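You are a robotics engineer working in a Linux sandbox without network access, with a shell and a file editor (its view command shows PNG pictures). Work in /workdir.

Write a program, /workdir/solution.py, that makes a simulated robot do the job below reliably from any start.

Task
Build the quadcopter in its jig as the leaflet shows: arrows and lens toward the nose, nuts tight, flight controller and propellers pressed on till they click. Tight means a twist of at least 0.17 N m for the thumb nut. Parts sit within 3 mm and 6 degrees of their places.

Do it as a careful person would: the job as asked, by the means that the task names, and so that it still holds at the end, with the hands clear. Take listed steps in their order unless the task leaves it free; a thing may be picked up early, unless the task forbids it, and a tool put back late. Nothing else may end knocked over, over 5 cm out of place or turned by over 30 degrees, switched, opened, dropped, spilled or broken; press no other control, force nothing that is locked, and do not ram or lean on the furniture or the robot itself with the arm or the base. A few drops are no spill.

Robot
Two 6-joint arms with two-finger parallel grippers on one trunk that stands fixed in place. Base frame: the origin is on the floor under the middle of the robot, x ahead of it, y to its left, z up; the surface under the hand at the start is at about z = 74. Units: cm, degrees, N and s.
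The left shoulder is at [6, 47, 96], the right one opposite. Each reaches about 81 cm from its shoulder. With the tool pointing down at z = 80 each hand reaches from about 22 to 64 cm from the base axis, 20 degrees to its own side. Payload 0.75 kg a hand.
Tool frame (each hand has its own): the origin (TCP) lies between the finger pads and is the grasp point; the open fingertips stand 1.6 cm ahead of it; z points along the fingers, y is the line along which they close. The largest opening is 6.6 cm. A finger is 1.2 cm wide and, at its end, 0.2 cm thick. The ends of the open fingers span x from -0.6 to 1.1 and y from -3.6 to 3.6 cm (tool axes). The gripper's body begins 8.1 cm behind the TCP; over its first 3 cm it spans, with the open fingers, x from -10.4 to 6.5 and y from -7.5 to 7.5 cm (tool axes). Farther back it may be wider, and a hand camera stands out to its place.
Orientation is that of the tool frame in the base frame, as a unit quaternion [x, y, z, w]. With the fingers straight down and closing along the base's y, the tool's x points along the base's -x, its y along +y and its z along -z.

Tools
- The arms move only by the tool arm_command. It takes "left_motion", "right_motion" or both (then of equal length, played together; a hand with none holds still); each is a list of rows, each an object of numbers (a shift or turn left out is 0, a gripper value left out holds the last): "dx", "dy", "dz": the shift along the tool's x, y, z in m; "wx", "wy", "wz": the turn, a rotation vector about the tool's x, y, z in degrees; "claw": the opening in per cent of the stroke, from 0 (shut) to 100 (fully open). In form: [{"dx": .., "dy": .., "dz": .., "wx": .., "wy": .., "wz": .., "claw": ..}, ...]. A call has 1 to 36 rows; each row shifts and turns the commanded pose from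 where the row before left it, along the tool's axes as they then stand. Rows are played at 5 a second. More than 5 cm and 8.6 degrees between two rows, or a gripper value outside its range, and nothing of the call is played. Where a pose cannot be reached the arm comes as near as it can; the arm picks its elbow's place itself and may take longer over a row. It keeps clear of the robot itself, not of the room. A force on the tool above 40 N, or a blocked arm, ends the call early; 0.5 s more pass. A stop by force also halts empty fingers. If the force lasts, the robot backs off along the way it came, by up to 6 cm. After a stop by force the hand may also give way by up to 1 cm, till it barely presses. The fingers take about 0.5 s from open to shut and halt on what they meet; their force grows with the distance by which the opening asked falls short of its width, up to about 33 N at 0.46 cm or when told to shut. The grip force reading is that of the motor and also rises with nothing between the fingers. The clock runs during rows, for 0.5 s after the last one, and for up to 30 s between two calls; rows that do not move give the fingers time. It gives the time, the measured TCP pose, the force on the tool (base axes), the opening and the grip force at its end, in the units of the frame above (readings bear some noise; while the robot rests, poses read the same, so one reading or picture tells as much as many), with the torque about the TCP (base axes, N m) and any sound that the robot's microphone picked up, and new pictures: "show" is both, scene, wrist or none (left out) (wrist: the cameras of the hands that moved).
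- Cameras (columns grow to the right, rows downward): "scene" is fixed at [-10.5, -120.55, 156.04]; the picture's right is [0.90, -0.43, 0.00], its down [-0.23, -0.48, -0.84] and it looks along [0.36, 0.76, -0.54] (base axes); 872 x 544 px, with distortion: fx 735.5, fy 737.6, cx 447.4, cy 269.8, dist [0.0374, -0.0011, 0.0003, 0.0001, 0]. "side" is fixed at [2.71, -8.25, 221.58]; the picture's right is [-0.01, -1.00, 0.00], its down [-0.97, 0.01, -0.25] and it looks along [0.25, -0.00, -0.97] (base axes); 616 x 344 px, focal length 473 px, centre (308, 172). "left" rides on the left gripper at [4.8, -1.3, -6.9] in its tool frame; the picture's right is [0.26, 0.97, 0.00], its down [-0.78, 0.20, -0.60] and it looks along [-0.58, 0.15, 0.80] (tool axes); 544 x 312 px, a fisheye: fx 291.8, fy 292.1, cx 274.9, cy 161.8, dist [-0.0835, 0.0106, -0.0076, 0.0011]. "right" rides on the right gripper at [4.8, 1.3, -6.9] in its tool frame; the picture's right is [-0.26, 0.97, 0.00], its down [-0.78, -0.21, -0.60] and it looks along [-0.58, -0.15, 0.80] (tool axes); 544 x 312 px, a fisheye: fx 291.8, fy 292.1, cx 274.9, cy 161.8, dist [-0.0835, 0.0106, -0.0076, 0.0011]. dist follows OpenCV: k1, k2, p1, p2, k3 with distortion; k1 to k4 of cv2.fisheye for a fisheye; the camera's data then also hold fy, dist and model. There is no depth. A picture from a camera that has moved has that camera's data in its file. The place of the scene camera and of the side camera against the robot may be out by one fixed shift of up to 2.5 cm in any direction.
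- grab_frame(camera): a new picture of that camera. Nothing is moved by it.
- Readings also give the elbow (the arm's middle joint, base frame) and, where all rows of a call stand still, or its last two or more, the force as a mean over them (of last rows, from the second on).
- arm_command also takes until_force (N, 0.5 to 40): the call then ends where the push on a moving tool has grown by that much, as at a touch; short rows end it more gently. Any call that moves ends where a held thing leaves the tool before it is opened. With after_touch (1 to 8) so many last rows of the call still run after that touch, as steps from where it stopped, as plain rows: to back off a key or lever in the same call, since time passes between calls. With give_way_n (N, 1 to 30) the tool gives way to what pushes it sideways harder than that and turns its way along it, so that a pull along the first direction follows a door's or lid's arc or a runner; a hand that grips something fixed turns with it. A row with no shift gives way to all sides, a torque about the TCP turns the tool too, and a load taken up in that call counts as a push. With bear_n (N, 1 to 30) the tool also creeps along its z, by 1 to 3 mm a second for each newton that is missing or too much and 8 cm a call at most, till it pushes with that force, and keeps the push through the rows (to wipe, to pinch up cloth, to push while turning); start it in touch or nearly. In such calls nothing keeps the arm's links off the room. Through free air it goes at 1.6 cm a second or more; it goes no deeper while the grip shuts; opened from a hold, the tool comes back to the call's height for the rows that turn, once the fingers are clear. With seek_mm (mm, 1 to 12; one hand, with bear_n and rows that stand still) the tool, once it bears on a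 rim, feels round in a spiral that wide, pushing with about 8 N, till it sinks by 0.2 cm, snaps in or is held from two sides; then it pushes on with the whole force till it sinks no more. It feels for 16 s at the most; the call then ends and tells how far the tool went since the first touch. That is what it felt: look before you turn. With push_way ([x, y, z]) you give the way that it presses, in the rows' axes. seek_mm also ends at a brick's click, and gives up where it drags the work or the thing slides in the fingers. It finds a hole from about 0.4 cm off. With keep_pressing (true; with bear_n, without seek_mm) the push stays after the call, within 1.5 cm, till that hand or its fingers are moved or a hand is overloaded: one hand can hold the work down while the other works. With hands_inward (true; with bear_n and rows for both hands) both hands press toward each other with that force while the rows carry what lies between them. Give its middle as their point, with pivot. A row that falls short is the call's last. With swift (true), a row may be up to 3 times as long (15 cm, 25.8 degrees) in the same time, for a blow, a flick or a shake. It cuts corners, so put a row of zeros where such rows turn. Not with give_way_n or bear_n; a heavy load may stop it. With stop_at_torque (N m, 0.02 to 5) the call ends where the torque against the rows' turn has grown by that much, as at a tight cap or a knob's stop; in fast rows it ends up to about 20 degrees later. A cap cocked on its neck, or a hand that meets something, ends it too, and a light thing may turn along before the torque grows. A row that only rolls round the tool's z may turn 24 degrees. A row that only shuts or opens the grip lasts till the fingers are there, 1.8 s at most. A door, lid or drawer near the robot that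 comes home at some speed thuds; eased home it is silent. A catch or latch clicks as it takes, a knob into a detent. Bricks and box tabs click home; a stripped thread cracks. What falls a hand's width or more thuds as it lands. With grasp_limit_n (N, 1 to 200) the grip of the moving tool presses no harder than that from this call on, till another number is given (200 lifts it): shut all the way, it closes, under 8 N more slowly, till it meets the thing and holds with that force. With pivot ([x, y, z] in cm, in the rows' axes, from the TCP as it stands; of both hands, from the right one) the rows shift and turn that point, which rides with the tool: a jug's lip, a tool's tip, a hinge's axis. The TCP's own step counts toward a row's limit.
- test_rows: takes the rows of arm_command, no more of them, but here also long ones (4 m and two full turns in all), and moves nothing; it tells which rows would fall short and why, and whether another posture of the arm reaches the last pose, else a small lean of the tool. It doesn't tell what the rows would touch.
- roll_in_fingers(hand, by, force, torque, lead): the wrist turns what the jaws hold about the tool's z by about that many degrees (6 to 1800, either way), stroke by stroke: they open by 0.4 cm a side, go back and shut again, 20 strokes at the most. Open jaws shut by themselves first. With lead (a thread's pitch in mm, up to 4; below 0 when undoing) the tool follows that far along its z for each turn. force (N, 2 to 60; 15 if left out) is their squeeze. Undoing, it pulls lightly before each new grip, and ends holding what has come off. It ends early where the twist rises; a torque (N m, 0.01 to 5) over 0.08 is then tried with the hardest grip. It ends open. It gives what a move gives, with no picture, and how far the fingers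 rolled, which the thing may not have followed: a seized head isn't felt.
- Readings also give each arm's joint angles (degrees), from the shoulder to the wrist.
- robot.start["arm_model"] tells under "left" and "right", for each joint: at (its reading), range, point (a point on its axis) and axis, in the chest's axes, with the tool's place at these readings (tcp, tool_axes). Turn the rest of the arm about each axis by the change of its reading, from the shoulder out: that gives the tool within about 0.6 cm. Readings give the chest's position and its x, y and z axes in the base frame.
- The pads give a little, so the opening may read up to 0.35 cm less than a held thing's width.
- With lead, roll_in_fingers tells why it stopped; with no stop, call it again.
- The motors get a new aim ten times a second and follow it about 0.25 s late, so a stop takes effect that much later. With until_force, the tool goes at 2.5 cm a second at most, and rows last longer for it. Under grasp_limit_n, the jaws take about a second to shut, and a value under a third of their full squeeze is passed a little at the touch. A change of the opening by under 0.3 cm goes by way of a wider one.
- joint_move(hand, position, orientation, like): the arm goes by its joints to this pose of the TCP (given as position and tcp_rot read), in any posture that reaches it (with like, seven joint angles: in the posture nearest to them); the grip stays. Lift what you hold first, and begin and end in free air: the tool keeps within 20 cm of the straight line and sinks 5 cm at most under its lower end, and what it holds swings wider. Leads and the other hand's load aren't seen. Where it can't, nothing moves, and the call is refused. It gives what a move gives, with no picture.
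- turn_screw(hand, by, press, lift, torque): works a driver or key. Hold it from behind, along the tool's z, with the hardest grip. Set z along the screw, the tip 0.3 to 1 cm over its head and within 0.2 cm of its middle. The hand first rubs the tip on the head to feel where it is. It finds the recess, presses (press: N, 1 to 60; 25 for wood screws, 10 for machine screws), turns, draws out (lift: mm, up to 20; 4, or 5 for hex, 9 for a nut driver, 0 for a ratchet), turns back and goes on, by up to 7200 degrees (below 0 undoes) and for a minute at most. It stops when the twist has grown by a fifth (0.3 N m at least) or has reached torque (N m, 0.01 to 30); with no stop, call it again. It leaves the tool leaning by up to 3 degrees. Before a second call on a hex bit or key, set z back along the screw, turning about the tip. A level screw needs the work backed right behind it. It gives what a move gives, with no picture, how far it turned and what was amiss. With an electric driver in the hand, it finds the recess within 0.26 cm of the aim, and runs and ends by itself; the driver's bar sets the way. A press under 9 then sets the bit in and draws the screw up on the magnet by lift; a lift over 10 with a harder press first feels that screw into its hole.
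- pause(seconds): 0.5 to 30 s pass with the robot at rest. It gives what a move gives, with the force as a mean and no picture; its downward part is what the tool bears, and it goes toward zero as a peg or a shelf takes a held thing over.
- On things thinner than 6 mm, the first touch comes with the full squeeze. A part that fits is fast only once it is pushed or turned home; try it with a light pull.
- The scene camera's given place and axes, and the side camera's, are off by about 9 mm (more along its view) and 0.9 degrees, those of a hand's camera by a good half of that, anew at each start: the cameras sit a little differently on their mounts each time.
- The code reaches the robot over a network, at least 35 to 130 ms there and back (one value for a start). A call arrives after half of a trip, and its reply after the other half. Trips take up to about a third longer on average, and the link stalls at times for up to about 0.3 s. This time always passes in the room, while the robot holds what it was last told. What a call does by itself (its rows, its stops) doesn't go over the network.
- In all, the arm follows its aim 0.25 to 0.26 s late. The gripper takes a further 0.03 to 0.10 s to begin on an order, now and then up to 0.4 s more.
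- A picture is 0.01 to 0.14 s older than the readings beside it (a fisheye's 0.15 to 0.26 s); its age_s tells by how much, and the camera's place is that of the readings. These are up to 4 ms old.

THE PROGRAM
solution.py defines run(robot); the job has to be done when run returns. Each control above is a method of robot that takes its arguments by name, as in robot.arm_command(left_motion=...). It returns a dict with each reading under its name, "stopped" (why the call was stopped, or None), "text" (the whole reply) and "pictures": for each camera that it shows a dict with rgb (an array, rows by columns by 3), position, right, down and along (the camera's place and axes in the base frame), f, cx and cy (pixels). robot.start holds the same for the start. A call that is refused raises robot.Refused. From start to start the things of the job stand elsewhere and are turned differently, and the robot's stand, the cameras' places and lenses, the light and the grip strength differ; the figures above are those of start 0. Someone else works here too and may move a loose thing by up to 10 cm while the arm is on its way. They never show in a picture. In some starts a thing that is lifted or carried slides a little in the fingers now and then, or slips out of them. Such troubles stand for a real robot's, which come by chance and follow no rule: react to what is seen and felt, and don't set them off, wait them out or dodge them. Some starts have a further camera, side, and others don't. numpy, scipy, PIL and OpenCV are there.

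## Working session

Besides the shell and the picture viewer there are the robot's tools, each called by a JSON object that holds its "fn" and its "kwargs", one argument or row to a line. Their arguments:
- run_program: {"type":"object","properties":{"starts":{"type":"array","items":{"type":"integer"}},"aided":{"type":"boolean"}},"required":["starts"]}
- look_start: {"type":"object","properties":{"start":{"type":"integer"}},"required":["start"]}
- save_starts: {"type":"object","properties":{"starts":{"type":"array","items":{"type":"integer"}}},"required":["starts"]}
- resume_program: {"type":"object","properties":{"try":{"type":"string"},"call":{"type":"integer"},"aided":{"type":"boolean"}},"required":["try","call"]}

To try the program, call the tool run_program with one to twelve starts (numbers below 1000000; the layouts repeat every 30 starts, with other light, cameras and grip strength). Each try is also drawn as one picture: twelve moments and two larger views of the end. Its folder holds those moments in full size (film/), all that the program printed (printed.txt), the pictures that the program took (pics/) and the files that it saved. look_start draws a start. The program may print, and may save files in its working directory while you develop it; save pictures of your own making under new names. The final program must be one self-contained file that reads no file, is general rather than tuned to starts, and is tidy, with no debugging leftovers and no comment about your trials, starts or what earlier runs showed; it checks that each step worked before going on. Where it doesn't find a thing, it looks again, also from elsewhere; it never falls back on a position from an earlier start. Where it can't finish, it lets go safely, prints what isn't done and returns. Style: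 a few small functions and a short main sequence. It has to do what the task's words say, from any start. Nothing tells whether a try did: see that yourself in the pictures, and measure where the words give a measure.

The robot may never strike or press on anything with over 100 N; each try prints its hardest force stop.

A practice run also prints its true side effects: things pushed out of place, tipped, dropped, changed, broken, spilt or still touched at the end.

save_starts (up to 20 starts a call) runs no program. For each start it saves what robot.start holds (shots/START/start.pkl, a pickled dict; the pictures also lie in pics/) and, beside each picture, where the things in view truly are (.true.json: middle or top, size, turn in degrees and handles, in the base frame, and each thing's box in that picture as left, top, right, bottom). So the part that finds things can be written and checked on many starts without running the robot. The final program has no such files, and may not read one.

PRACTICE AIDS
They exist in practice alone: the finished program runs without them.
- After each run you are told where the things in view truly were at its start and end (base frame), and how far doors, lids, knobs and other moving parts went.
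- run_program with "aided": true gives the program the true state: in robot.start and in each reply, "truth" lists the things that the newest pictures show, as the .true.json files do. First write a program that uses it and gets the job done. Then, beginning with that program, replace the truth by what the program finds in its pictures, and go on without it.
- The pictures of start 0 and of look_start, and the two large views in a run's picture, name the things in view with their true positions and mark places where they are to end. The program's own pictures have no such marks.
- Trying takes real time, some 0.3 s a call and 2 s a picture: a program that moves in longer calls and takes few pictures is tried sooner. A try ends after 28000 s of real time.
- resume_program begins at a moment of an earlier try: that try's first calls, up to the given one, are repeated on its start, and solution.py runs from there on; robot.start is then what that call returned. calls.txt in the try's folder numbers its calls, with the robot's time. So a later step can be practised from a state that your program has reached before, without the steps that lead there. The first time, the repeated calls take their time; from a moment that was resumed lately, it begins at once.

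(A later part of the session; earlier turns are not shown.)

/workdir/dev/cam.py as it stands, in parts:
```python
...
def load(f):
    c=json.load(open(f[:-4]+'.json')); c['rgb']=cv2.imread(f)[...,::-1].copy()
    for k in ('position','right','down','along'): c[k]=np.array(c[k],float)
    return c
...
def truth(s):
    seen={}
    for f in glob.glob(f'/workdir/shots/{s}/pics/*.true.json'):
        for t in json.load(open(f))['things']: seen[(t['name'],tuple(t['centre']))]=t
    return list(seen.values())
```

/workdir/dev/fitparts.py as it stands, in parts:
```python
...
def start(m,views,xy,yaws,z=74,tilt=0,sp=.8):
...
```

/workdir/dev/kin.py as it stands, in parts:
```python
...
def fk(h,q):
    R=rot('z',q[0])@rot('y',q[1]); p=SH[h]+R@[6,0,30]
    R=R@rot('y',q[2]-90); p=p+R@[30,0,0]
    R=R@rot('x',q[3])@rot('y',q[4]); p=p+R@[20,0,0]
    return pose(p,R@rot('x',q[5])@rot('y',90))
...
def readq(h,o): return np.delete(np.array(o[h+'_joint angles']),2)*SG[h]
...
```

View /tmp/a.png

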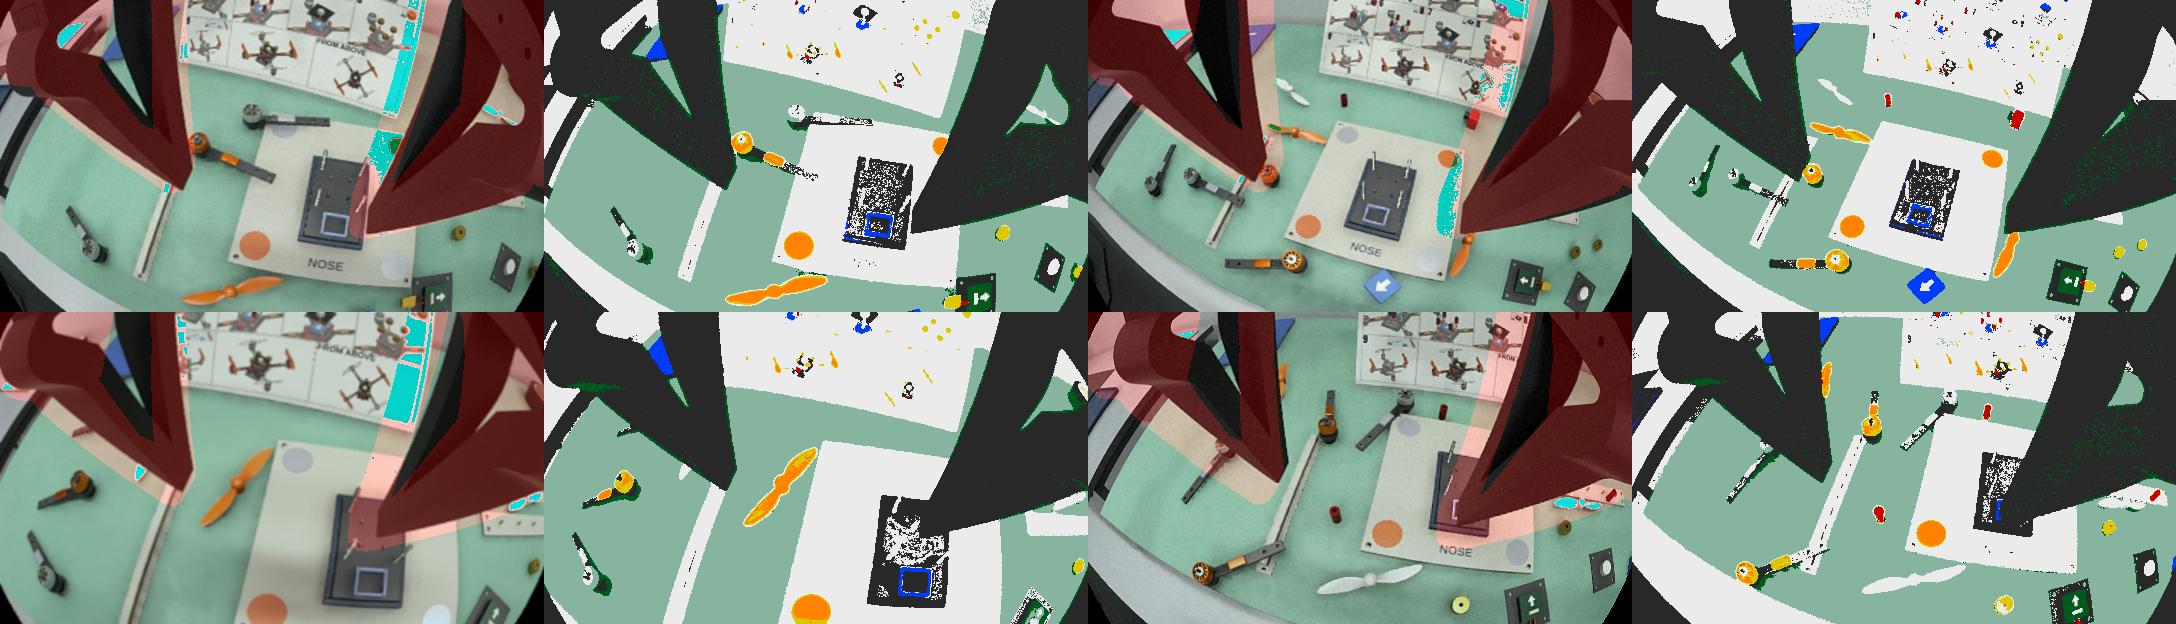

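View /workdir/start0/pics/000_scene.png

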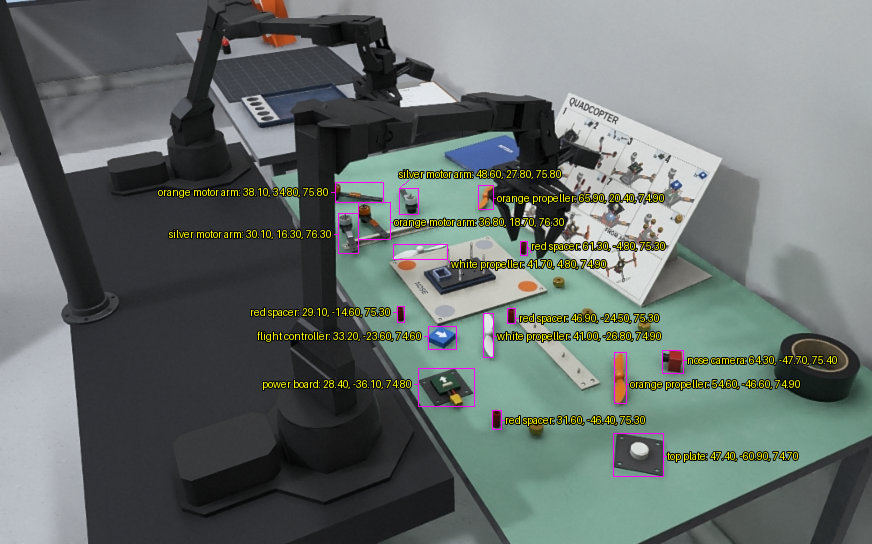

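```bash
cd /workdir; ls runs/006_start0 runs/005_start0; cat runs/006_start0/printed.txt | head -70; cat > /tmp/t.py <<'E'
import sys; sys.path.insert(0,'/workdir/dev')
from kin import *
np.set_printoptions(suppress=True,linewidth=200,precision=3)
lg=pickle.load(open('/workdir/runs/005_start0/log.pkl','rb'))
def jac(h,q):
    T=fk(h,q); J=np.zeros((6,6))
    for j in range(6):
        d=np.zeros(6); d[j]=1e-3; T2=fk(h,q+d)
        J[:3,j]=(T2[:3,3]-T[:3,3])/100/np.radians(1e-3); J[3:,j]=Rot.from_matrix(T2[:3,:3]@T[:3,:3].T).as_rotvec()/np.radians(1e-3)
    return J
h='right'
for e in lg[h]:
    if e[0]=='go':
        o=e[2]; q=readq(h,o); tau=jac(h,q).T@np.r_[o[h+'_contact_force'],o[h+'_wrist_torque']]
        print(q.round(0),(e[1]-q).round(1),tau.round(2))
print(e[2].keys() if e[0]=='go' else o.keys())
E
python3 /tmp/t.py
```

```text
runs/005_start0:
calls.txt
film
film.png
log.pkl
pics
printed.txt
solution.py

runs/006_start0:
calls.txt
film
film.png
pics
printed.txt
solution.py
jm 1.3 [-0.2 -0.5 -1.  -0.1 -0.4 -0.4] [-0.61 -0.36 -0.95] [-7.5, -5.4, 1.0] 
hold 4.1 [-0.1 -0.6 -0.9 -0.1 -0.1 -0.3] [-0.53 -0.29 -0.9 ] [-7.0, -4.5, -0.3] 
hold 6.8 [-0.1 -0.6 -0.8 -0.1 -0.1 -0.3] [-0.49 -0.27 -0.88] [-5.7, -3.9, 0.0] 
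j0 3 7.6 [ 0.1 -0.8 -0.8 -0.1  0.1 -0.1] [-0.27 -0.42 -1.07] [-6.4, -6.2, 0.1] 
j0 0 8.5 [ 0.2 -1.  -0.3 -0.  -0.4  0.2] [-0.21 -0.43 -1.  ] [-4.7, -3.4, -0.4] 
j0 -3 9.2 [ 0.  -1.  -0.2 -0.1  0.1  0.2] [-0.18 -0.14 -0.98] [3.2, 1.7, 1.6] 
j0 0 10.0 [ 0.1 -1.  -0.3 -0.1 -0.1  0.2] [-0.19 -0.25 -1.02] [-3.0, -1.8, 0.0] 
j0 3 10.8 [-0.1 -1.  -0.3 -0.1 -0.   0.1] [-0.27 -0.19 -1.01] [-1.6, -1.6, -0.3] 
j0 0 11.5 [-0.3 -1.  -0.2 -0.  -0.6  0.1] [-0.52 -0.1  -0.99] [-6.4, -6.6, -0.5] 
j0 -3 12.3 [-0.4 -1.  -0.2  0.1 -0.3 -0.2] [-0.42  0.01 -0.96] [-1.5, -1.9, 0.4] 
j0 0 13.1 [-0.1 -1.1 -0.2 -0.  -0.4 -0.2] [-0.34 -0.22 -1.05] [-8.9, -6.1, -0.1] 
jm 13.8 [-0.1 -1.1 -0.2 -0.  -0.5  0. ] [-0.37 -0.22 -1.06] [-3.4, -1.9, -0.2] 
j1 3 14.6 [-0.1 -0.2 -0.6 -0.   0.4  0. ] [-0.25 -0.14 -0.45] [0.6, 1.4, 2.5] 
j1 0 15.4 [-0.1 -2.1 -0.7 -0.   0.4  0. ] [-0.41 -0.31 -2.15] [5.5, 4.3, -2.2] 
j1 -3 16.1 [-0.1 -2.3 -0.7 -0.1  0.2  0.1] [-0.42 -0.23 -2.34] [2.6, 1.2, -2.3] 
j1 0 16.9 [-0.1 -0.2 -0.7 -0.   0.3  0.1] [-0.25 -0.14 -0.5 ] [-1.4, -1.1, 2.5] 
j1 3 17.7 [-0.1 -0.3 -0.7 -0.   0.1  0.1] [-0.36 -0.22 -0.53] [-2.2, -2.1, 0.6] 
j1 0 18.4 [-0.1 -2.  -0.7 -0.  -0.2  0.1] [-0.54 -0.42 -2.12] [1.8, 0.7, -3.0] 
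j1 -3 19.2 [-0.1 -1.9 -0.6  0.1 -0.1  0.1] [-0.41 -0.31 -1.95] [3.8, 3.7, -2.0] 
j1 0 20.0 [-0.1 -0.3 -0.7  0.2 -0.3  0.1] [-0.36 -0.34 -0.54] [-4.8, -4.9, 0.4] 
jm 20.8 [-0.1 -0.6 -0.6  0.2 -0.2  0.1] [-0.34 -0.3  -0.77] [-5.7, -4.9, 0.7] 
j2 3 21.5 [-0.1 -0.7  0.3 -0.  -0.2  0.1] [-0.04  0.02 -0.44] [1.6, 0.5, 2.4] 
j2 0 22.3 [-0.1 -0.7 -1.5 -0.1  0.2  0.1] [-0.68 -0.47 -1.42] [-4.8, -3.7, -1.8] 
j2 -3 23.1 [-0.1 -0.8 -1.5 -0.  -0.   0.1] [-0.64 -0.48 -1.47] [-5.5, -4.9, -0.7] 
j2 0 23.8 [-0.1 -0.8 -0.3 -0.1  0.1  0.2] [-0.23 -0.07 -0.78] [3.5, 2.6, 1.0] 
j2 3 24.6 [-0.1 -0.7 -0.5 -0.1  0.4  0.2] [-0.21 -0.09 -0.83] [2.1, 2.2, 1.9] 
j2 0 25.4 [-0.1 -0.8 -1.  -0.1 -0.   0.2] [-0.53 -0.36 -1.22] [-7.0, -5.4, -0.4] 
j2 -3 26.1 [-0.1 -0.8 -1.6 -0.   0.2  0.2] [-0.61 -0.45 -1.52] [-6.2, -5.0, -1.8] 
j2 0 26.9 [-0.1 -0.8  0.   0.1 -0.1  0.2] [-0.12 -0.07 -0.64] [2.0, 2.0, 1.9] 
jm 27.7 [-0.1 -0.8 -0.1  0.1 -0.2  0.2] [-0.16 -0.12 -0.69] [-1.5, -0.8, 1.8] 
wrist 3 28.5 [-0.1 -0.8 -0.1  0.1 -0.1  0.7] [-0.14 -0.13 -0.71] [-1.2, -1.8, 1.6] 
wrist 0 29.3 [-0.1 -0.8 -0.2 -0.4 -0.1 -0.3] [-0.28 -0.04 -0.77] [2.5, 2.8, 2.4] 
wrist -3 30.1 [-0.1 -0.8 -0.2 -0.2 -0.4 -0.5] [-0.31 -0.17 -0.8 ] [-2.4, -2.6, 0.6] 
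wrist 0 30.8 [-0.1 -0.8 -0.2  0.1 -0.1  0.4] [-0.19 -0.17 -0.81] [-4.1, -4.3, 0.4] 
wrist 3 31.6 [-0.1 -0.9 -0.2  0.4 -0.   0.2] [-0.11 -0.26 -0.82] [-1.9, -1.4, 0.2] 
wrist 0 32.4 [-0.1 -0.9 -0.2 -0.1 -0.3 -0.2] [-0.27 -0.14 -0.84] [-1.6, -1.1, 1.0] 
wrist -3 33.1 [-0.1 -0.9 -0.2 -0.4 -0.3 -0.1] [-0.34 -0.12 -0.86] [-1.0, -0.4, 1.8] 
wrist 0 34.0 [-0.1 -0.9 -0.2  0.2 -0.1  0.3] [-0.19 -0.2  -0.85] [-2.2, -1.9, 0.1] 
jm 34.8 [-0.1 -0.9 -0.2  0.2 -0.3  0.2] [-0.24 -0.24 -0.86] [-0.6, -2.2, 0.4] 
dither 0 39.5 [ 0.1 -1.3 -0.4 -0.   0.3  0.1] [-0.13 -0.29 -1.35] [5.9, 4.1, 1.7] 
dither 0 44.3 [-0.2 -1.5 -0.6 -0.   0.1  0.1] [-0.45 -0.25 -1.65] [0.3, 0.0, -1.7] 
dither outback 57.0 [ 0.  -1.1 -0.6 -0.  -0.  -0.1] [-0.29 -0.31 -1.22] [-4.0, -4.0, 0.0] 
dither outback 69.8 [-0.1 -1.2 -0.7  0.1  0.2  0. ] [-0.35 -0.31 -1.44] [1.2, 0.7, -0.5] 
dither outback 82.5 [-0.1 -1.5 -0.2 -0.  -0.1 -0.1] [-0.3  -0.13 -1.35] [3.4, 3.0, 0.0] 
jm 83.3 [-0.1 -1.4 -0.2 -0.  -0.  -0.1] [-0.3  -0.13 -1.35] [2.7, 2.9, 0.0] 
dither 0 88.1 [ 0.1 -1.3 -0.3 -0.  -0.1  0.3] [-0.2  -0.29 -1.24] [0.5, 0.3, 0.1] 
dither roll 106.0 [ 0.  -1.2 -0.8 -0.   0.1  0.2] [-0.37 -0.35 -1.4 ] [-0.6, -0.6, -1.5] 
dither roll 123.9 [ 0.  -1.6 -0.9 -0.   0.3 -0.1] [-0.43 -0.37 -1.85] [2.8, 1.8, -2.1] 
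dither roll 141.8 [ 0.  -1.3 -0.1  0.1 -0.3  0. ] [-0.18 -0.26 -1.18] [1.1, 0.7, 0.4] 
jm 142.6 [ 0.  -1.3 -0.1  0.1 -0.2  0. ] [-0.18 -0.23 -1.18] [2.9, 3.1, 0.3] 
dither 0 147.5 [-0.1 -1.3 -0.4  0.1  0.1  0. ] [-0.27 -0.18 -1.29] [5.8, 4.5, 0.5] 
dither roll long 186.7 [-0.2 -1.1 -0.8  0.1  0.2 -0.2] [-0.42 -0.23 -1.33] [-1.6, -2.3, 1.0] 
dither roll long 225.7 [ 0.  -1.2 -0.5 -0.   0.2 -0.4] [-0.26 -0.23 -1.26] [0.3, -0.4, -0.2] 
[ 43.  41.  50.  -0.  90. -60.] [ 0.  -0.6  0.4  0.5 -0.2 -0.5] [-0.36  1.87  3.54 -0.15  2.52  0.09]
[43. 41. 50. -0. 90. -0.] [ 0.  -0.6  0.6  0.5 -0.3  0.2] [-0.16  0.57  0.88 -0.16  0.55 -0.08]
[43. 41. 49. -0. 90. 60.] [ 0.  -0.6  0.8  0.5 -0.6  0.3] [ 0.13 -0.18  0.43 -0.03  0.58 -0.06]
[ 43.  41.  50.  -0.  90. 120.] [ 0.  -0.6  0.5  0.5 -0.2  0.5] [-0.12 -0.9  -0.86 -0.11 -0.31 -0.11]
[ 43.  43.  61.  -1.  75. 150.] [ 0.  -0.2  0.6  0.6 -0.2  0.1] [ 0.19 -0.2   0.49  0.07  0.51 -0.05]
[43. 44. 61. -0. 75. 90.] [ 0.  -0.4  0.4  0.5 -0.1 -0.2] [ 0.01 -0.6  -0.42  0.09 -0.1   0.07]
[43. 44. 61. -0. 76. 30.] [ 0.  -0.5  0.6  0.5 -0.5 -0.4] [ 0.36 -0.25  0.44  0.08  0.53  0.02]
[ 43.  44.  61.  -0.  76. -30.] [ 0.  -0.6  0.8  0.5 -1.1 -0.4] [0.41 1.48 3.21 0.21 2.14 0.08]
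[ 43.  44.  61.  -1.  75. -90.] [ 0.  -0.6  0.6  0.6 -0.3 -0.4] [-0.36  0.66  0.54 -0.01  0.15  0.08]
[  43.   44.   61.   -0.   76. -150.] [ 0.  -0.6  0.6  0.4 -0.5 -0.2] [-0.14  0.26  1.03 -0.05  0.81  0.07]
[ 43.  31.  92.  -1.  33. -60.] [ 0.1 -1.7  0.8  0.6 -0.4  0.2] [ 0.05  0.02 -2.14 -0.02 -1.25 -0.05]
[43. 31. 92. -1. 33. -1.] [ 0.1 -1.3  0.5  0.6 -0.3  0.6] [ 0.22  0.87 -0.87 -0.12 -0.69 -0.15]
[43. 31. 92. -1. 33. 60.] [ 0.1 -1.2  0.4  0.8 -0.3 -0.3] [-0.17  0.6  -0.81 -0.04 -0.67  0.01]
[45. 36. 79. -0. 65. 40.] [ 0.4 -0.3  0.2  0.5 -0.5 -0.3] [-0.18  0.94  2.85  0.04  1.75  0.1 ]
[ 45.  36.  79.  -0.  65. -40.] [ 0.4 -0.4  0.3  0.5 -0.1 -0.2] [-0.14 -0.01  0.81  0.05  0.59  0.02]
[ 45.  32.  73.  -0.  77. -40.] [ 0.3 -1.5 -0.1  0.5 -0.2 -0.1] [-0.3   1.93  0.96 -0.03 -0.15  0.09]
[ 41.   8. 122.  -0.  40.  -0.] [ 0.  -1.   0.9  0.5 -0.4  0.5] [ 0.13  0.17 -2.05  0.03 -1.21 -0.03]
[  40.   19.  126.   -1.   25. -119.] [ 0.2 -0.   1.1  1.3 -0.1 -1.1] [-0.36 -1.18 -1.03  0.05 -0.24  0.12]
[ 40.  19. 126.  -1.  25. -30.] [ 0.2 -0.   0.6  1.2 -0.3 -0.2] [ 0.05 -0.25  0.28 -0.09  0.19 -0.09]
[ 40.  19. 126.  -1.  25.  60.] [ 0.2 -0.   0.5  1.2 -0.2 -0.4] [-0.22 -0.3   0.19 -0.09  0.18 -0.04]
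[ 40.  19. 126.  -1.  25. 150.] [ 0.3 -0.   0.5  1.  -0.1  0. ] [-0.12 -0.49 -0.67 -0.11 -0.19 -0.07]
[ 40.   8. 124.  -1.  40.   0.] [ 0.2 -0.9 -0.3  0.7 -0.1 -0.2] [-0.09  1.44  1.4   0.1   0.28  0.09]
[ 26. -10. 145.   0.  36.  -1.] [ 0.4 -1.   1.  -0.1  0.3  1.3] [ 0.19 -0.21 -1.77  0.12 -0.9   0.04]
[  26.    5.  149.   -0.   15. -120.] [0.4 0.1 0.7 0.2 0.2 0.3] [ 0.12 -0.77 -0.78  0.06 -0.25  0.04]
[ 26.   5. 149.   0.  15. -32.] [ 0.4  0.   0.6 -0.3  0.1  1.7] [-0.12 -0.38 -0.33 -0.17 -0.02 -0.12]
[ 26.   5. 149.   0.  15.  58.] [ 0.4 -0.3  0.6 -0.1  0.2  1.6] [-0.14  0.21  0.67 -0.17  0.31 -0.11]
[ 26.   5. 149.  -0.  15. 149.] [ 0.4 -0.3  0.6  0.1  0.5  1.3] [ 0.41 -0.46 -0.31  0.03 -0.09 -0.05]
[ 26. -11. 146.  -0.  35.  -1.] [ 0.3 -0.8 -0.3  0.2  0.4  0.7] [-0.11  1.23  1.37  0.08  0.21  0.1 ]
[  2. -10. 144.   0.  36.  -1.] [-0.6 -0.3  0.1 -0.4  0.4  1. ] [ 0.12  0.43  1.89  0.07  0.89 -0.01]
[   2.    5.  147.    1.   17. -122.] [-0.3 -0.3  1.1 -1.1  0.2  1.6] [ 0.2  -0.66 -0.63  0.06 -0.24  0.03]
[  2.   5. 147.   1.  17. -31.] [-0.3 -0.4  0.9 -0.7  0.   1.3] [-0.13 -0.34 -0.34 -0.04 -0.05 -0.  ]
[  2.   5. 147.   1.  17.  58.] [-0.2 -0.4  0.9 -1.3 -0.1  2.3] [-0.05 -0.22 -0.48 -0.05 -0.25 -0.04]
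[  2.   5. 147.   2.  17. 148.] [-0.2 -0.4  0.9 -1.7  0.2  2.4] [ 0.1  -0.5  -0.6   0.02 -0.24 -0.  ]
[  1.  -9. 144.   0.  35.  -1.] [-0.1 -1.1  0.  -0.5  0.6  1. ] [-0.16  1.3   1.36  0.08  0.2   0.11]
[-18.  19. 105.   1.  46.  -1.] [-1.1 -0.  -0.2 -0.7 -0.   0.9] [ 0.48  0.26  2.1   0.15  1.2  -0.03]
[ -18.   29.  107.    1.   34. -120.] [-0.9 -0.4  1.4 -0.8 -0.4  0.4] [ 0.01 -1.06 -0.81  0.1  -0.22  0.08]
[-18.  29. 107.   1.  34. -31.] [-0.9 -0.6  1.3 -1.  -0.3  1.2] [ 0.05 -0.68 -0.59  0.04 -0.12 -0.01]
[-18.  29. 107.   1.  34.  58.] [-0.9 -0.7  1.3 -1.  -0.5  1.5] [-0.17 -0.42 -0.28 -0.16 -0.06 -0.09]
[-18.  29. 107.   1.  34. 148.] [-0.9 -0.7  1.2 -1.1 -0.3  1.5] [-0.56 -0.55 -1.13 -0.26 -0.48 -0.09]
[-18.  21. 104.   1.  47.  -1.] [-0.8 -1.8  0.8 -0.8 -0.6  0.6] [-0.01  1.7   1.13  0.1   0.13  0.08]
[ 1. 27. 92.  0. 51. -1.] [-0.8 -0.1  0.1 -0.3 -0.   0.6] [-0.27  0.2   2.43 -0.05  1.55  0.03]
[   1.   35.   94.    0.   41. -121.] [-0.8 -0.1  1.2 -0.3 -0.2  0.7] [ 0.24 -1.27 -1.    0.19 -0.25  0.1 ]
[  1.  35.  94.   0.  41. -31.] [-0.7 -0.4  1.  -0.  -0.6  0.9] [-0.06  0.01  1.25 -0.04  0.75 -0.04]
[ 1. 35. 94.  0. 41. 59.] [-0.7 -0.4  0.9 -0.3 -0.4  1.1] [ 0.13 -0.31 -0.01  0.03  0.15 -0.03]
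[  1.  35.  94.   1.  41. 148.] [-0.7 -0.4  0.9 -0.6 -0.5  2. ] [-0.03 -1.03 -0.7  -0.14 -0.14 -0.12]
[  1.  29. 115.  11.   2. -12.] [ -0.7  -1.3   1.1 -11.1  -0.6  12.1] [-0.27  0.73 -1.03 -0.02 -0.38 -0.02]
[ 1. 28. 92.  0. 52. -1.] [-0.6 -1.5  0.3 -0.3 -0.2  1.4] [0.3  1.44 1.12 0.1  0.25 0.  ]
[ 0. 46. 57.  0. 67. -1.] [-1.2 -0.3  0.4  0.  -0.2  0.9] [ 0.45  1.21  3.2   0.17  2.36 -0.03]
[   0.   52.   60.    0.   58. -121.] [-1.  -0.5  1.8 -0.2 -1.   0.8] [ 0.12 -0.39  0.35  0.02  0.51  0.01]
[  0.  52.  60.   0.  58. -31.] [-1.  -0.8  1.4 -0.3 -1.   1.3] [-0.17  0.94  2.2  -0.02  1.48 -0.02]
[ 0. 52. 60.  0. 58. 59.] [-0.9 -0.9  1.5 -0.2 -0.8  1.4] [-0.03  0.74  2.13 -0.13  1.5  -0.08]
[  0.  52.  60.   0.  58. 149.] [-0.9 -0.9  1.6 -0.2 -0.9  1.2] [-0.59  0.05  1.06 -0.21  0.94 -0.04]
[ 0. 41. 88.  3. 17. -4.] [-0.8 -2.   1.8 -2.9 -1.1  3.7] [ 0.36  0.48 -1.97  0.04 -1.03 -0.  ]
[ 0. 46. 57.  0. 67. -2.] [-0.8 -0.5  0.7 -0.2 -0.3  1.5] [-0.04  1.25  3.32  0.01  2.45  0.01]
[-10.  -2. 136.   1.  36.  -3.] [-0.1 -1.5  1.1 -0.7  0.5  2.7] [ 0.06  0.12 -1.71  0.06 -1.    0.04]
[ -10.   10.  139.    2.   20. -123.] [ 0.  -0.3  1.4 -1.6 -0.   3.1] [-0.18 -0.92 -1.07  0.1  -0.32  0.11]
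[-10.  10. 139.   2.  20. -34.] [ 0.  -0.6  1.1 -2.1  0.3  4.5] [ 0.19 -0.57 -0.77 -0.05 -0.23 -0.08]
[-10.  10. 139.   2.  20.  56.] [ 0.  -0.7  1.  -1.7 -0.   4. ] [-0.09  0.04 -0.23  0.01 -0.17  0.01]
[-10.  10. 139.   2.  20. 146.] [ 0.  -0.7  1.  -1.8 -0.   4. ] [ 0.04  0.13  0.85 -0.12  0.35 -0.1 ]
[-10.  -2. 136.   1.  36.  -3.] [ 0.1 -1.6  0.4 -1.   0.3  2.8] [0.13 1.17 1.12 0.05 0.19 0.02]
[ 13.  -7. 121.  -0.  67.  -2.] [ 0.2 -0.1 -1.2  0.4  0.8  2.2] [-0.35  1.16  1.2  -0.19  0.05 -0.02]
[ 13.  -7. 121.  -0.  67.  -2.] [ 0.2 -0.  -1.2  0.4  0.6  2.2] [-0.19  1.32  1.13 -0.06 -0.15  0.05]
[ 13.  -7. 121.  -0.  67.  -2.] [ 0.2 -0.  -1.   0.5  0.5  2.1] [-0.12  0.71  0.67 -0.04 -0.05 -0.06]
[ 13.  -7. 121.  -0.  67.  -2.] [ 0.2 -0.  -0.9  0.5  0.5  2.1] [-0.2   0.7   0.7  -0.13  0.05 -0.03]
[ 13.  -7. 121.  -1.  67.  -2.] [ 0.2 -0.  -0.8  0.6  0.5  2. ] [-0.28  0.31  0.09 -0.2  -0.05 -0.07]
[ 14.  -7. 121.  -0.  67.  -2.] [ 0.1 -0.  -0.8  0.5  0.4  2. ] [ 0.23  0.31  0.84  0.09  0.32 -0.04]
[ 14.  -7. 121.  -0.  67.  -2.] [ 0.1  0.1 -0.7  0.5  0.4  2. ] [-0.26  0.55  0.42 -0.12 -0.04 -0.  ]
[43. 34. 76. -1. 66. -0.] [-1.4  1.4 -3.4  1.   1.5  0.5] [-0.42  1.27  3.03 -0.14  1.86 -0.04]
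[46. 34. 76. -1. 66. -0.] [-1.4  1.2 -3.   1.   1.4  0.5] [0.04 0.9  2.88 0.05 1.84 0.04]
[43. 34. 76. -1. 66. -0.] [-1.2  1.1 -2.9  0.9  1.5  0.5] [0.15 0.04 1.31 0.06 1.06 0.04]
[40. 34. 75. -1. 66. -1.] [-1.2  0.8 -2.4  0.8  1.1  0.7] [-0.05  0.13  2.   -0.08  1.47 -0.02]
[43. 34. 75. -1. 66. -1.] [-1.2  0.7 -2.5  0.8  1.3  0.7] [-0.47  0.67  2.47 -0.19  1.62  0.04]
[43. 37. 75. -1. 66. -0.] [-1.2  1.2 -2.4  1.1  1.2  0.4] [-0.33 -0.66  0.3  -0.15  0.54  0.02]
[43. 36. 75. -1. 66. -0.] [-1.2 -0.6 -2.4  1.1  1.1  0.5] [-0.6   1.66  0.2  -0.17 -0.59 -0.03]
[43. 32. 75. -1. 66. -1.] [-1.2 -0.2 -2.4  0.9  1.2  0.8] [-0.18 -0.06 -2.31 -0.05 -1.73 -0.03]
[43. 34. 75. -1. 66. -1.] [-1.2  1.  -2.4  1.   1.3  0.8] [ 0.3  -0.55  0.52  0.16  0.71  0.  ]
[43. 34. 77. -1. 66. -1.] [-1.2  0.8 -1.4  1.   1.   0.8] [ 0.45 -1.43 -0.89  0.12 -0.11 -0.02]
[43. 34. 76. -1. 66. -1.] [-1.2  0.8 -3.1  1.   1.4  0.8] [-0.02  1.09  2.47 -0.02  1.42 -0.02]
[43. 34. 74. -1. 65. -1.] [-1.2  0.8 -3.9  0.9  1.8  0.8] [ 0.46  1.58  2.32  0.18  1.13 -0.02]
[43. 34. 75. -1. 66. -1.] [-1.2  0.8 -2.4  1.   1.4  0.8] [ 0.2  -0.93 -1.76  0.08 -0.99  0.01]
[43. 34. 76.  2. 66. -1.] [-1.2  0.8 -2.6  1.4  1.3  0.7] [-0.31 -0.2  -0.3  -0.23 -0.18 -0.09]
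[43. 34. 76. -1. 66. -1.] [-1.2  0.8 -2.7  1.   1.3  0.7] [ 0.06 -0.   -0.17 -0.02 -0.17  0.02]
[43. 34. 76. -4. 66. -1.] [-1.2  0.8 -2.7  0.9  1.1  0.8] [0.37 0.49 0.75 0.25 0.39 0.05]
[43. 34. 76. -1. 66. -1.] [-1.2  0.8 -2.6  1.4  1.2  0.8] [-0.07  0.08  0.57 -0.09  0.45 -0.05]
[43. 34. 76. -1. 69. -1.] [-1.2  0.8 -2.6  1.2  1.4  0.7] [0.55 0.39 1.49 0.21 1.01 0.03]
[43. 34. 76. -1. 66. -1.] [-1.2  0.7 -2.6  1.   1.2  0.7] [ 0.18  0.4   1.44 -0.02  0.99 -0.03]
[43. 34. 75. -1. 63. -1.] [-1.2  0.7 -2.5  1.   0.7  0.7] [-0.17  0.92  2.63 -0.08  1.7  -0.04]
[43. 34. 75. -1. 66. -1.] [-1.2  0.7 -2.4  1.   0.9  0.7] [-0.09  1.24  2.71  0.    1.56  0.07]
[43. 34. 75. -1. 66.  2.] [-1.2  0.7 -2.4  1.   1.3  1. ] [ 0.15 -0.14  0.12  0.04  0.19 -0.02]
[43. 34. 75. -1. 66. -0.] [-1.2  0.7 -2.4  0.9  0.9  0.4] [-0.3   0.25  1.48 -0.1   1.02  0.08]
[43. 34. 75. -1. 66. -3.] [-1.2  0.7 -2.4  1.   1.   0.4] [ 0.12 -0.04  0.28  0.12  0.28  0.04]
[43. 34. 75. -1. 66. -1.] [-1.2  0.7 -2.4  1.1  1.   1. ] [ 0.14 -0.12 -0.3  -0.03 -0.18 -0.08]
[ 21.   4. 123.  -1.  53.  -1.] [-0.6 -0.4 -0.4  0.7  0.7  1.4] [ 0.18  0.06 -1.82  0.15 -1.11  0.07]
[ 23.   4. 123.  -1.  53.  -1.] [ 0.  -0.3 -0.5  0.8  0.7  1.4] [-0.24 -0.   -1.45 -0.07 -0.88  0.04]
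[ 21.   4. 123.  -1.  53.  -1.] [-0.8 -0.4 -0.5  0.8  0.7  1.4] [ 0.13  0.38 -1.26  0.06 -0.92 -0.01]
[ 18.   4. 123.  -1.  53.  -1.] [-0.6 -0.4 -0.4  0.7  0.7  1.4] [ 0.08 -0.13 -1.34  0.03 -0.72  0.02]
[ 20.   4. 123.  -1.  53.  -1.] [-0.2 -0.3 -0.5  0.8  0.8  1.4] [-0.15  0.35 -0.48 -0.08 -0.44  0.01]
[ 20.   6. 123.  -1.  53.  -2.] [-0.2  0.3 -0.5  0.8  0.7  1.5] [-0.17  0.22  1.47 -0.1   0.78  0.  ]
[ 20.   4. 123.  -0.  53.  -2.] [-0.2 -0.4 -0.5  0.5  0.8  1.6] [ 0.01  0.18 -1.3  -0.04 -0.97  0.01]
[ 20.   0. 123.  -0.  54.  -2.] [-0.2 -0.3 -0.5  0.5  0.4  1.6] [-0.21  0.18 -1.07 -0.02 -0.83  0.03]
[ 20.   3. 123.  -1.  54.  -1.] [-0.2  0.3 -0.5  0.8  0.5  1.3] [-0.2  -0.12  0.82 -0.19  0.52 -0.04]
[ 20.   3. 126.  -1.  53.  -1.] [-0.2  0.2  0.2  0.8  0.6  1.4] [-0.09 -0.74 -1.09  0.03 -0.42  0.08]
[ 20.   3. 124.  -0.  53.  -1.] [-0.2  0.2 -1.   0.5  0.6  1.4] [-0.06  0.53  1.95 -0.02  0.92  0.02]
[ 20.   3. 121.  -0.  53.  -2.] [-0.2  0.2 -1.2  0.5  0.6  1.5] [-0.12  0.94  1.99  0.1   0.79  0.08]
[ 20.   3. 124.  -1.  53.  -2.] [-0.2  0.2 -0.7  0.6  1.   1.7] [ 0.04 -0.36 -1.76  0.01 -1.03  0.  ]
[ 20.   3. 124.   2.  53.  -2.] [-0.2  0.2 -0.7  0.9  0.9  1.7] [ 0.05 -0.32 -0.92 -0.1  -0.47 -0.07]
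[ 20.   3. 124.  -0.  53.  -2.] [-0.2  0.2 -0.7  0.4  0.6  1.7] [-0.45  0.13 -0.1  -0.14 -0.07  0.03]
[ 20.   3. 124.  -3.  53.  -2.] [-0.2  0.2 -0.7  0.2  0.6  1.7] [-0.17  0.33  0.11 -0.09 -0.04 -0.05]
[ 20.   3. 124.  -1.  54.  -1.] [-0.4  0.2 -0.7  1.2  0.5  1.2] [-0.    0.24  0.93 -0.12  0.43 -0.06]
[ 20.   3. 124.  -1.  56.  -1.] [-0.4  0.2 -0.7  1.   0.8  1.2] [-0.04  0.37  0.6   0.03  0.14  0.03]
[ 20.   3. 124.  -1.  54.  -1.] [-0.4  0.2 -0.7  0.8  0.4  1.2] [0.18 0.21 0.34 0.09 0.06 0.03]
[ 20.   3. 124.  -1.  51.  -1.] [-0.4  0.2 -0.7  0.8  0.4  1.2] [-0.03  0.17  0.15 -0.04  0.11 -0.04]
[ 20.   3. 124.  -1.  53.  -1.] [-0.4  0.2 -0.7  0.8  0.8  1.2] [-0.03  0.43  0.33 -0.1  -0.07 -0.03]
[ 20.   3. 123.  -0.  53.   1.] [-0.4  0.2 -0.6  0.5  0.7  2.3] [ 0.19  0.08  0.34 -0.04  0.13 -0.08]
[ 20.   3. 123.  -1.  54.  -1.] [-0.4  0.2 -0.6  0.9  0.5  0.7] [-0.34  0.18  0.58  0.02  0.26  0.13]
[ 20.   3. 123.  -0.  53.  -4.] [-0.4  0.2 -0.6  0.5  0.9  1.3] [-0.11  0.08 -0.22  0.08 -0.1   0.1 ]
[ 20.   3. 123.  -0.  54.  -2.] [-0.4  0.2 -0.6  0.5  0.5  2.1] [-0.04  0.35  1.16 -0.08  0.5  -0.06]
dict_keys(['stopped', 't', 'left_position', 'left_tcp_rot', 'left_contact_force', 'left_mean force', 'left_wrist_torque', 'left_width', 'left_grasp_force', 'left_joint angles', 'left_elbow', 'right_position', 'right_tcp_rot', 'right_contact_force', 'right_mean force', 'right_wrist_torque', 'right_width', 'right_grasp_force', 'right_joint angles', 'right_elbow', "right joints allow a turn about the tool's z of", 'chest position', 'chest axes'])
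```

```bash
cd /workdir; python3 - <<'E'
import sys; sys.path.insert(0,'/workdir/dev')
from cam import *
import collections
R=collections.defaultdict(list)
for s in range(30):
    for t in truth(s): R[t['name']].append(t['centre'])
for k,v in R.items():
    v=np.array(v); print(k,len(v),v.min(0),v.max(0))
st=pickle.load(open('shots/0/start.pkl','rb')); print(st.keys()); print(st['arm_model']['right']); print({k:v for k,v in st['pictures']['right'].items() if k!='rgb'})
for s in range(30):
    st=pickle.load(open(f'shots/{s}/start.pkl','rb')); print(s,st['left_position'],st['right_position'],st['left_tcp_rot'],st['chest position'])
E
cat dev/hid.py
```

```text
orange motor arm 60 [27.2  0.1 75.8] [64.7 56.1 76.3]
silver motor arm 60 [26.8  0.9 75.8] [72.5 51.  76.3]
power board 30 [ 24.9 -43.2  74.8] [45.4  6.4 74.8]
nose camera 30 [ 28.8 -47.7  75.4] [69.3  9.  75.4]
red spacer 120 [ 26.2 -54.5  75.3] [72.9 21.9 75.8]
top plate 30 [ 28.4 -60.9  74.7] [65.8  9.3 74.7]
orange propeller 60 [ 30.5 -49.2  74.9] [76.1 48.2 75. ]
white propeller 60 [ 33.5 -55.2  74.9] [73.7 50.9 75. ]
flight controller 30 [ 26.8 -56.4  74.6] [72.5 13.4 74.6]
dict_keys(['stopped', 'text', 't', 'left_position', 'left_tcp_rot', 'left_contact_force', 'left_wrist_torque', 'left_width', 'left_grasp_force', 'left_joint angles', 'left_elbow', 'right_position', 'right_tcp_rot', 'right_contact_force', 'right_wrist_torque', 'right_width', 'right_grasp_force', 'right_joint angles', 'right_elbow', 'chest position', 'chest axes', 'pictures', 'arm_model'])
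{'at': [16.55, 5.79, 0.0, 96.73, 0.04, 78.64, 16.51], 'range': [[-175.0, 175.0], [-104.0, 70.0], [0.0, 0.0], [2.0, 178.0], [-175.0, 175.0], [-105.0, 126.0], [-175.0, 175.0]], 'point': [[6.0, -47.0, -4.8], [6.0, -47.0, 0.0], [6.0, -47.0, 0.0], [14.58, -44.45, 29.25], [33.3, -38.89, 24.91], [42.65, -36.11, 22.74], [42.45, -36.16, 12.27]], 'axis': [[0.0, 0.0, 1.0], [-0.2848, 0.9586, 0.0], [0.0, 0.0, 0.0], [-0.2848, 0.9586, 0.0], [0.9358, 0.278, -0.2168], [-0.2846, 0.9586, 0.0006], [-0.0195, -0.0051, -0.9998]], 'slides': [False, False, False, False, False, False, False], 'tcp': [42.27, -36.21, 2.77], 'tool_axes': [[-0.9998, 0.0004, 0.0187], [0.0003, 1.0, -0.0052], [-0.0187, -0.0051, -0.9998]]}
{'position': array([ 37.63, -34.89, 105.89]), 'right': array([ 0.2552,  0.9669, -0.0106]), 'down': array([ 0.7879, -0.2016,  0.5818]), 'along': array([ 0.5605, -0.1568, -0.8132]), 'f': 291.8, 'cx': 274.9, 'cy': 161.8, 'fy': 292.1, 'dist': array([-0.0835,  0.0106, -0.0076,  0.0011]), 'model': 'fisheye', 'age_s': 0.172}
0 [34.73, 6.15, 101.3] [42.25, -36.21, 98.76] [0.002, 1.0, 0.01, -0.007] [0.0, 0.01, 96.0]
1 [33.73, 10.46, 101.78] [39.4, -22.63, 98.2] [0.002, 1.0, 0.009, -0.007] [0.0, 0.0, 96.0]
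2 [34.34, 8.17, 100.09] [31.37, -16.23, 104.62] [0.002, 1.0, 0.009, -0.006] [0.0, -0.0, 95.99]
3 [34.73, 6.02, 95.67] [35.72, -21.69, 100.91] [0.002, 1.0, 0.01, -0.005] [0.01, 0.01, 96.01]
4 [33.62, 10.89, 101.77] [34.9, -22.95, 101.31] [0.001, 1.0, 0.009, -0.007] [-0.02, -0.01, 96.01]
5 [28.39, 5.53, 107.35] [36.58, -20.2, 102.75] [0.003, 1.0, 0.01, -0.005] [-0.02, -0.0, 95.98]
6 [28.76, 2.73, 104.07] [38.71, -29.29, 102.35] [0.002, 1.0, 0.01, -0.005] [-0.01, 0.02, 96.02]
7 [28.38, 5.47, 104.44] [32.05, -14.95, 105.91] [0.003, 1.0, 0.01, -0.006] [0.01, 0.01, 96.01]
8 [38.98, 14.95, 95.72] [26.45, -11.6, 107.4] [0.002, 1.0, 0.008, -0.008] [-0.01, 0.04, 96.02]
9 [33.8, 10.2, 100.04] [35.1, -22.65, 107.0] [0.003, 1.0, 0.009, -0.007] [-0.0, 0.01, 95.99]
10 [35.16, 1.65, 95.52] [34.93, -33.04, 101.86] [0.003, 1.0, 0.01, -0.007] [0.02, 0.0, 95.99]
11 [28.46, 5.3, 108.57] [33.36, -25.21, 107.84] [0.002, 1.0, 0.01, -0.006] [0.01, 0.02, 96.0]
12 [34.71, 6.33, 101.93] [38.01, -28.14, 107.78] [0.003, 1.0, 0.01, -0.007] [-0.0, -0.02, 96.0]
13 [28.53, -3.38, 95.47] [30.69, -41.17, 101.78] [0.004, 1.0, 0.012, -0.005] [0.01, 0.0, 96.0]
14 [28.68, -2.23, 95.48] [34.71, -30.68, 104.72] [0.003, 1.0, 0.011, -0.006] [-0.0, 0.01, 96.0]
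15 [27.32, 9.47, 106.69] [27.31, -9.4, 107.16] [0.002, 1.0, 0.01, -0.006] [0.0, 0.01, 96.01]
16 [33.39, 11.67, 98.79] [38.3, -23.47, 100.26] [0.002, 1.0, 0.01, -0.007] [-0.01, 0.0, 96.0]
17 [33.8, 10.3, 99.37] [35.46, -28.18, 105.36] [0.002, 1.0, 0.009, -0.007] [-0.01, -0.01, 96.01]
18 [35.19, 1.56, 95.52] [39.3, -34.23, 107.0] [0.004, 1.0, 0.011, -0.007] [0.0, -0.0, 95.98]
19 [33.75, 10.56, 100.74] [38.23, -22.22, 98.97] [0.001, 1.0, 0.01, -0.007] [0.01, -0.01, 96.02]
20 [28.81, 1.57, 103.65] [31.66, -34.04, 106.86] [0.003, 1.0, 0.01, -0.006] [-0.01, 0.02, 96.0]
21 [32.78, 13.28, 99.13] [35.25, -22.33, 99.47] [0.002, 1.0, 0.008, -0.007] [0.0, -0.0, 96.0]
22 [33.69, 10.5, 100.98] [34.66, -23.4, 105.14] [0.002, 1.0, 0.009, -0.007] [-0.01, -0.01, 96.0]
23 [34.8, 6.01, 98.55] [34.0, -24.28, 103.74] [0.001, 1.0, 0.01, -0.007] [0.01, -0.01, 95.99]
24 [35.16, 1.65, 95.56] [44.35, -35.73, 99.25] [0.003, 1.0, 0.01, -0.007] [0.01, -0.01, 96.02]
25 [35.17, 1.06, 95.52] [32.97, -25.73, 104.76] [0.004, 1.0, 0.01, -0.007] [0.01, 0.0, 96.01]
26 [34.2, 8.67, 100.88] [34.52, -23.57, 107.97] [0.002, 1.0, 0.01, -0.006] [0.02, 0.01, 96.01]
27 [35.01, 3.83, 95.57] [38.19, -34.58, 107.44] [0.003, 1.0, 0.01, -0.007] [0.0, -0.01, 96.0]
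28 [32.59, 13.57, 105.32] [31.68, -15.61, 106.52] [0.002, 1.0, 0.009, -0.008] [0.01, 0.0, 96.0]
29 [35.17, -0.19, 95.5] [33.2, -25.44, 107.66] [0.003, 1.0, 0.011, -0.007] [0.01, 0.01, 95.99]
from fitjig import *
import kin
p,Ts=pickle.load(open('/tmp/jig.pkl','rb')); m=jig(p)
ids=list(range(15))+list(range(51,63))+[79,80,81,15,17]
D=[]
for i in ids:
    v=mk(i); T=flat(45.6,-7.5,73.5,-4)
    for r in (40,15,4): f=Fit(v,[(m,T)],T,[1,1,1,2,2,3],reach=r); T=f.T
    h=P[i][2]; C=inv(T)@v.T; D.append((i,h,kin.readq(h,P[i][4]),v.T,C,kin.readT(h,P[i][4])))
    if i>14: print(i,to_vector(T),round(f.score,2),f.count,np.sqrt(np.diag(f.doubt)),kin.readq(h,P[i][4]))
pickle.dump(D,open('/tmp/hid.pkl','wb'))
for h in ('right','left'):
    M=np.array([to_vector(inv(d[5])@d[3]) for d in D if d[1]==h]); print(h,M.mean(0),M.std(0))
```

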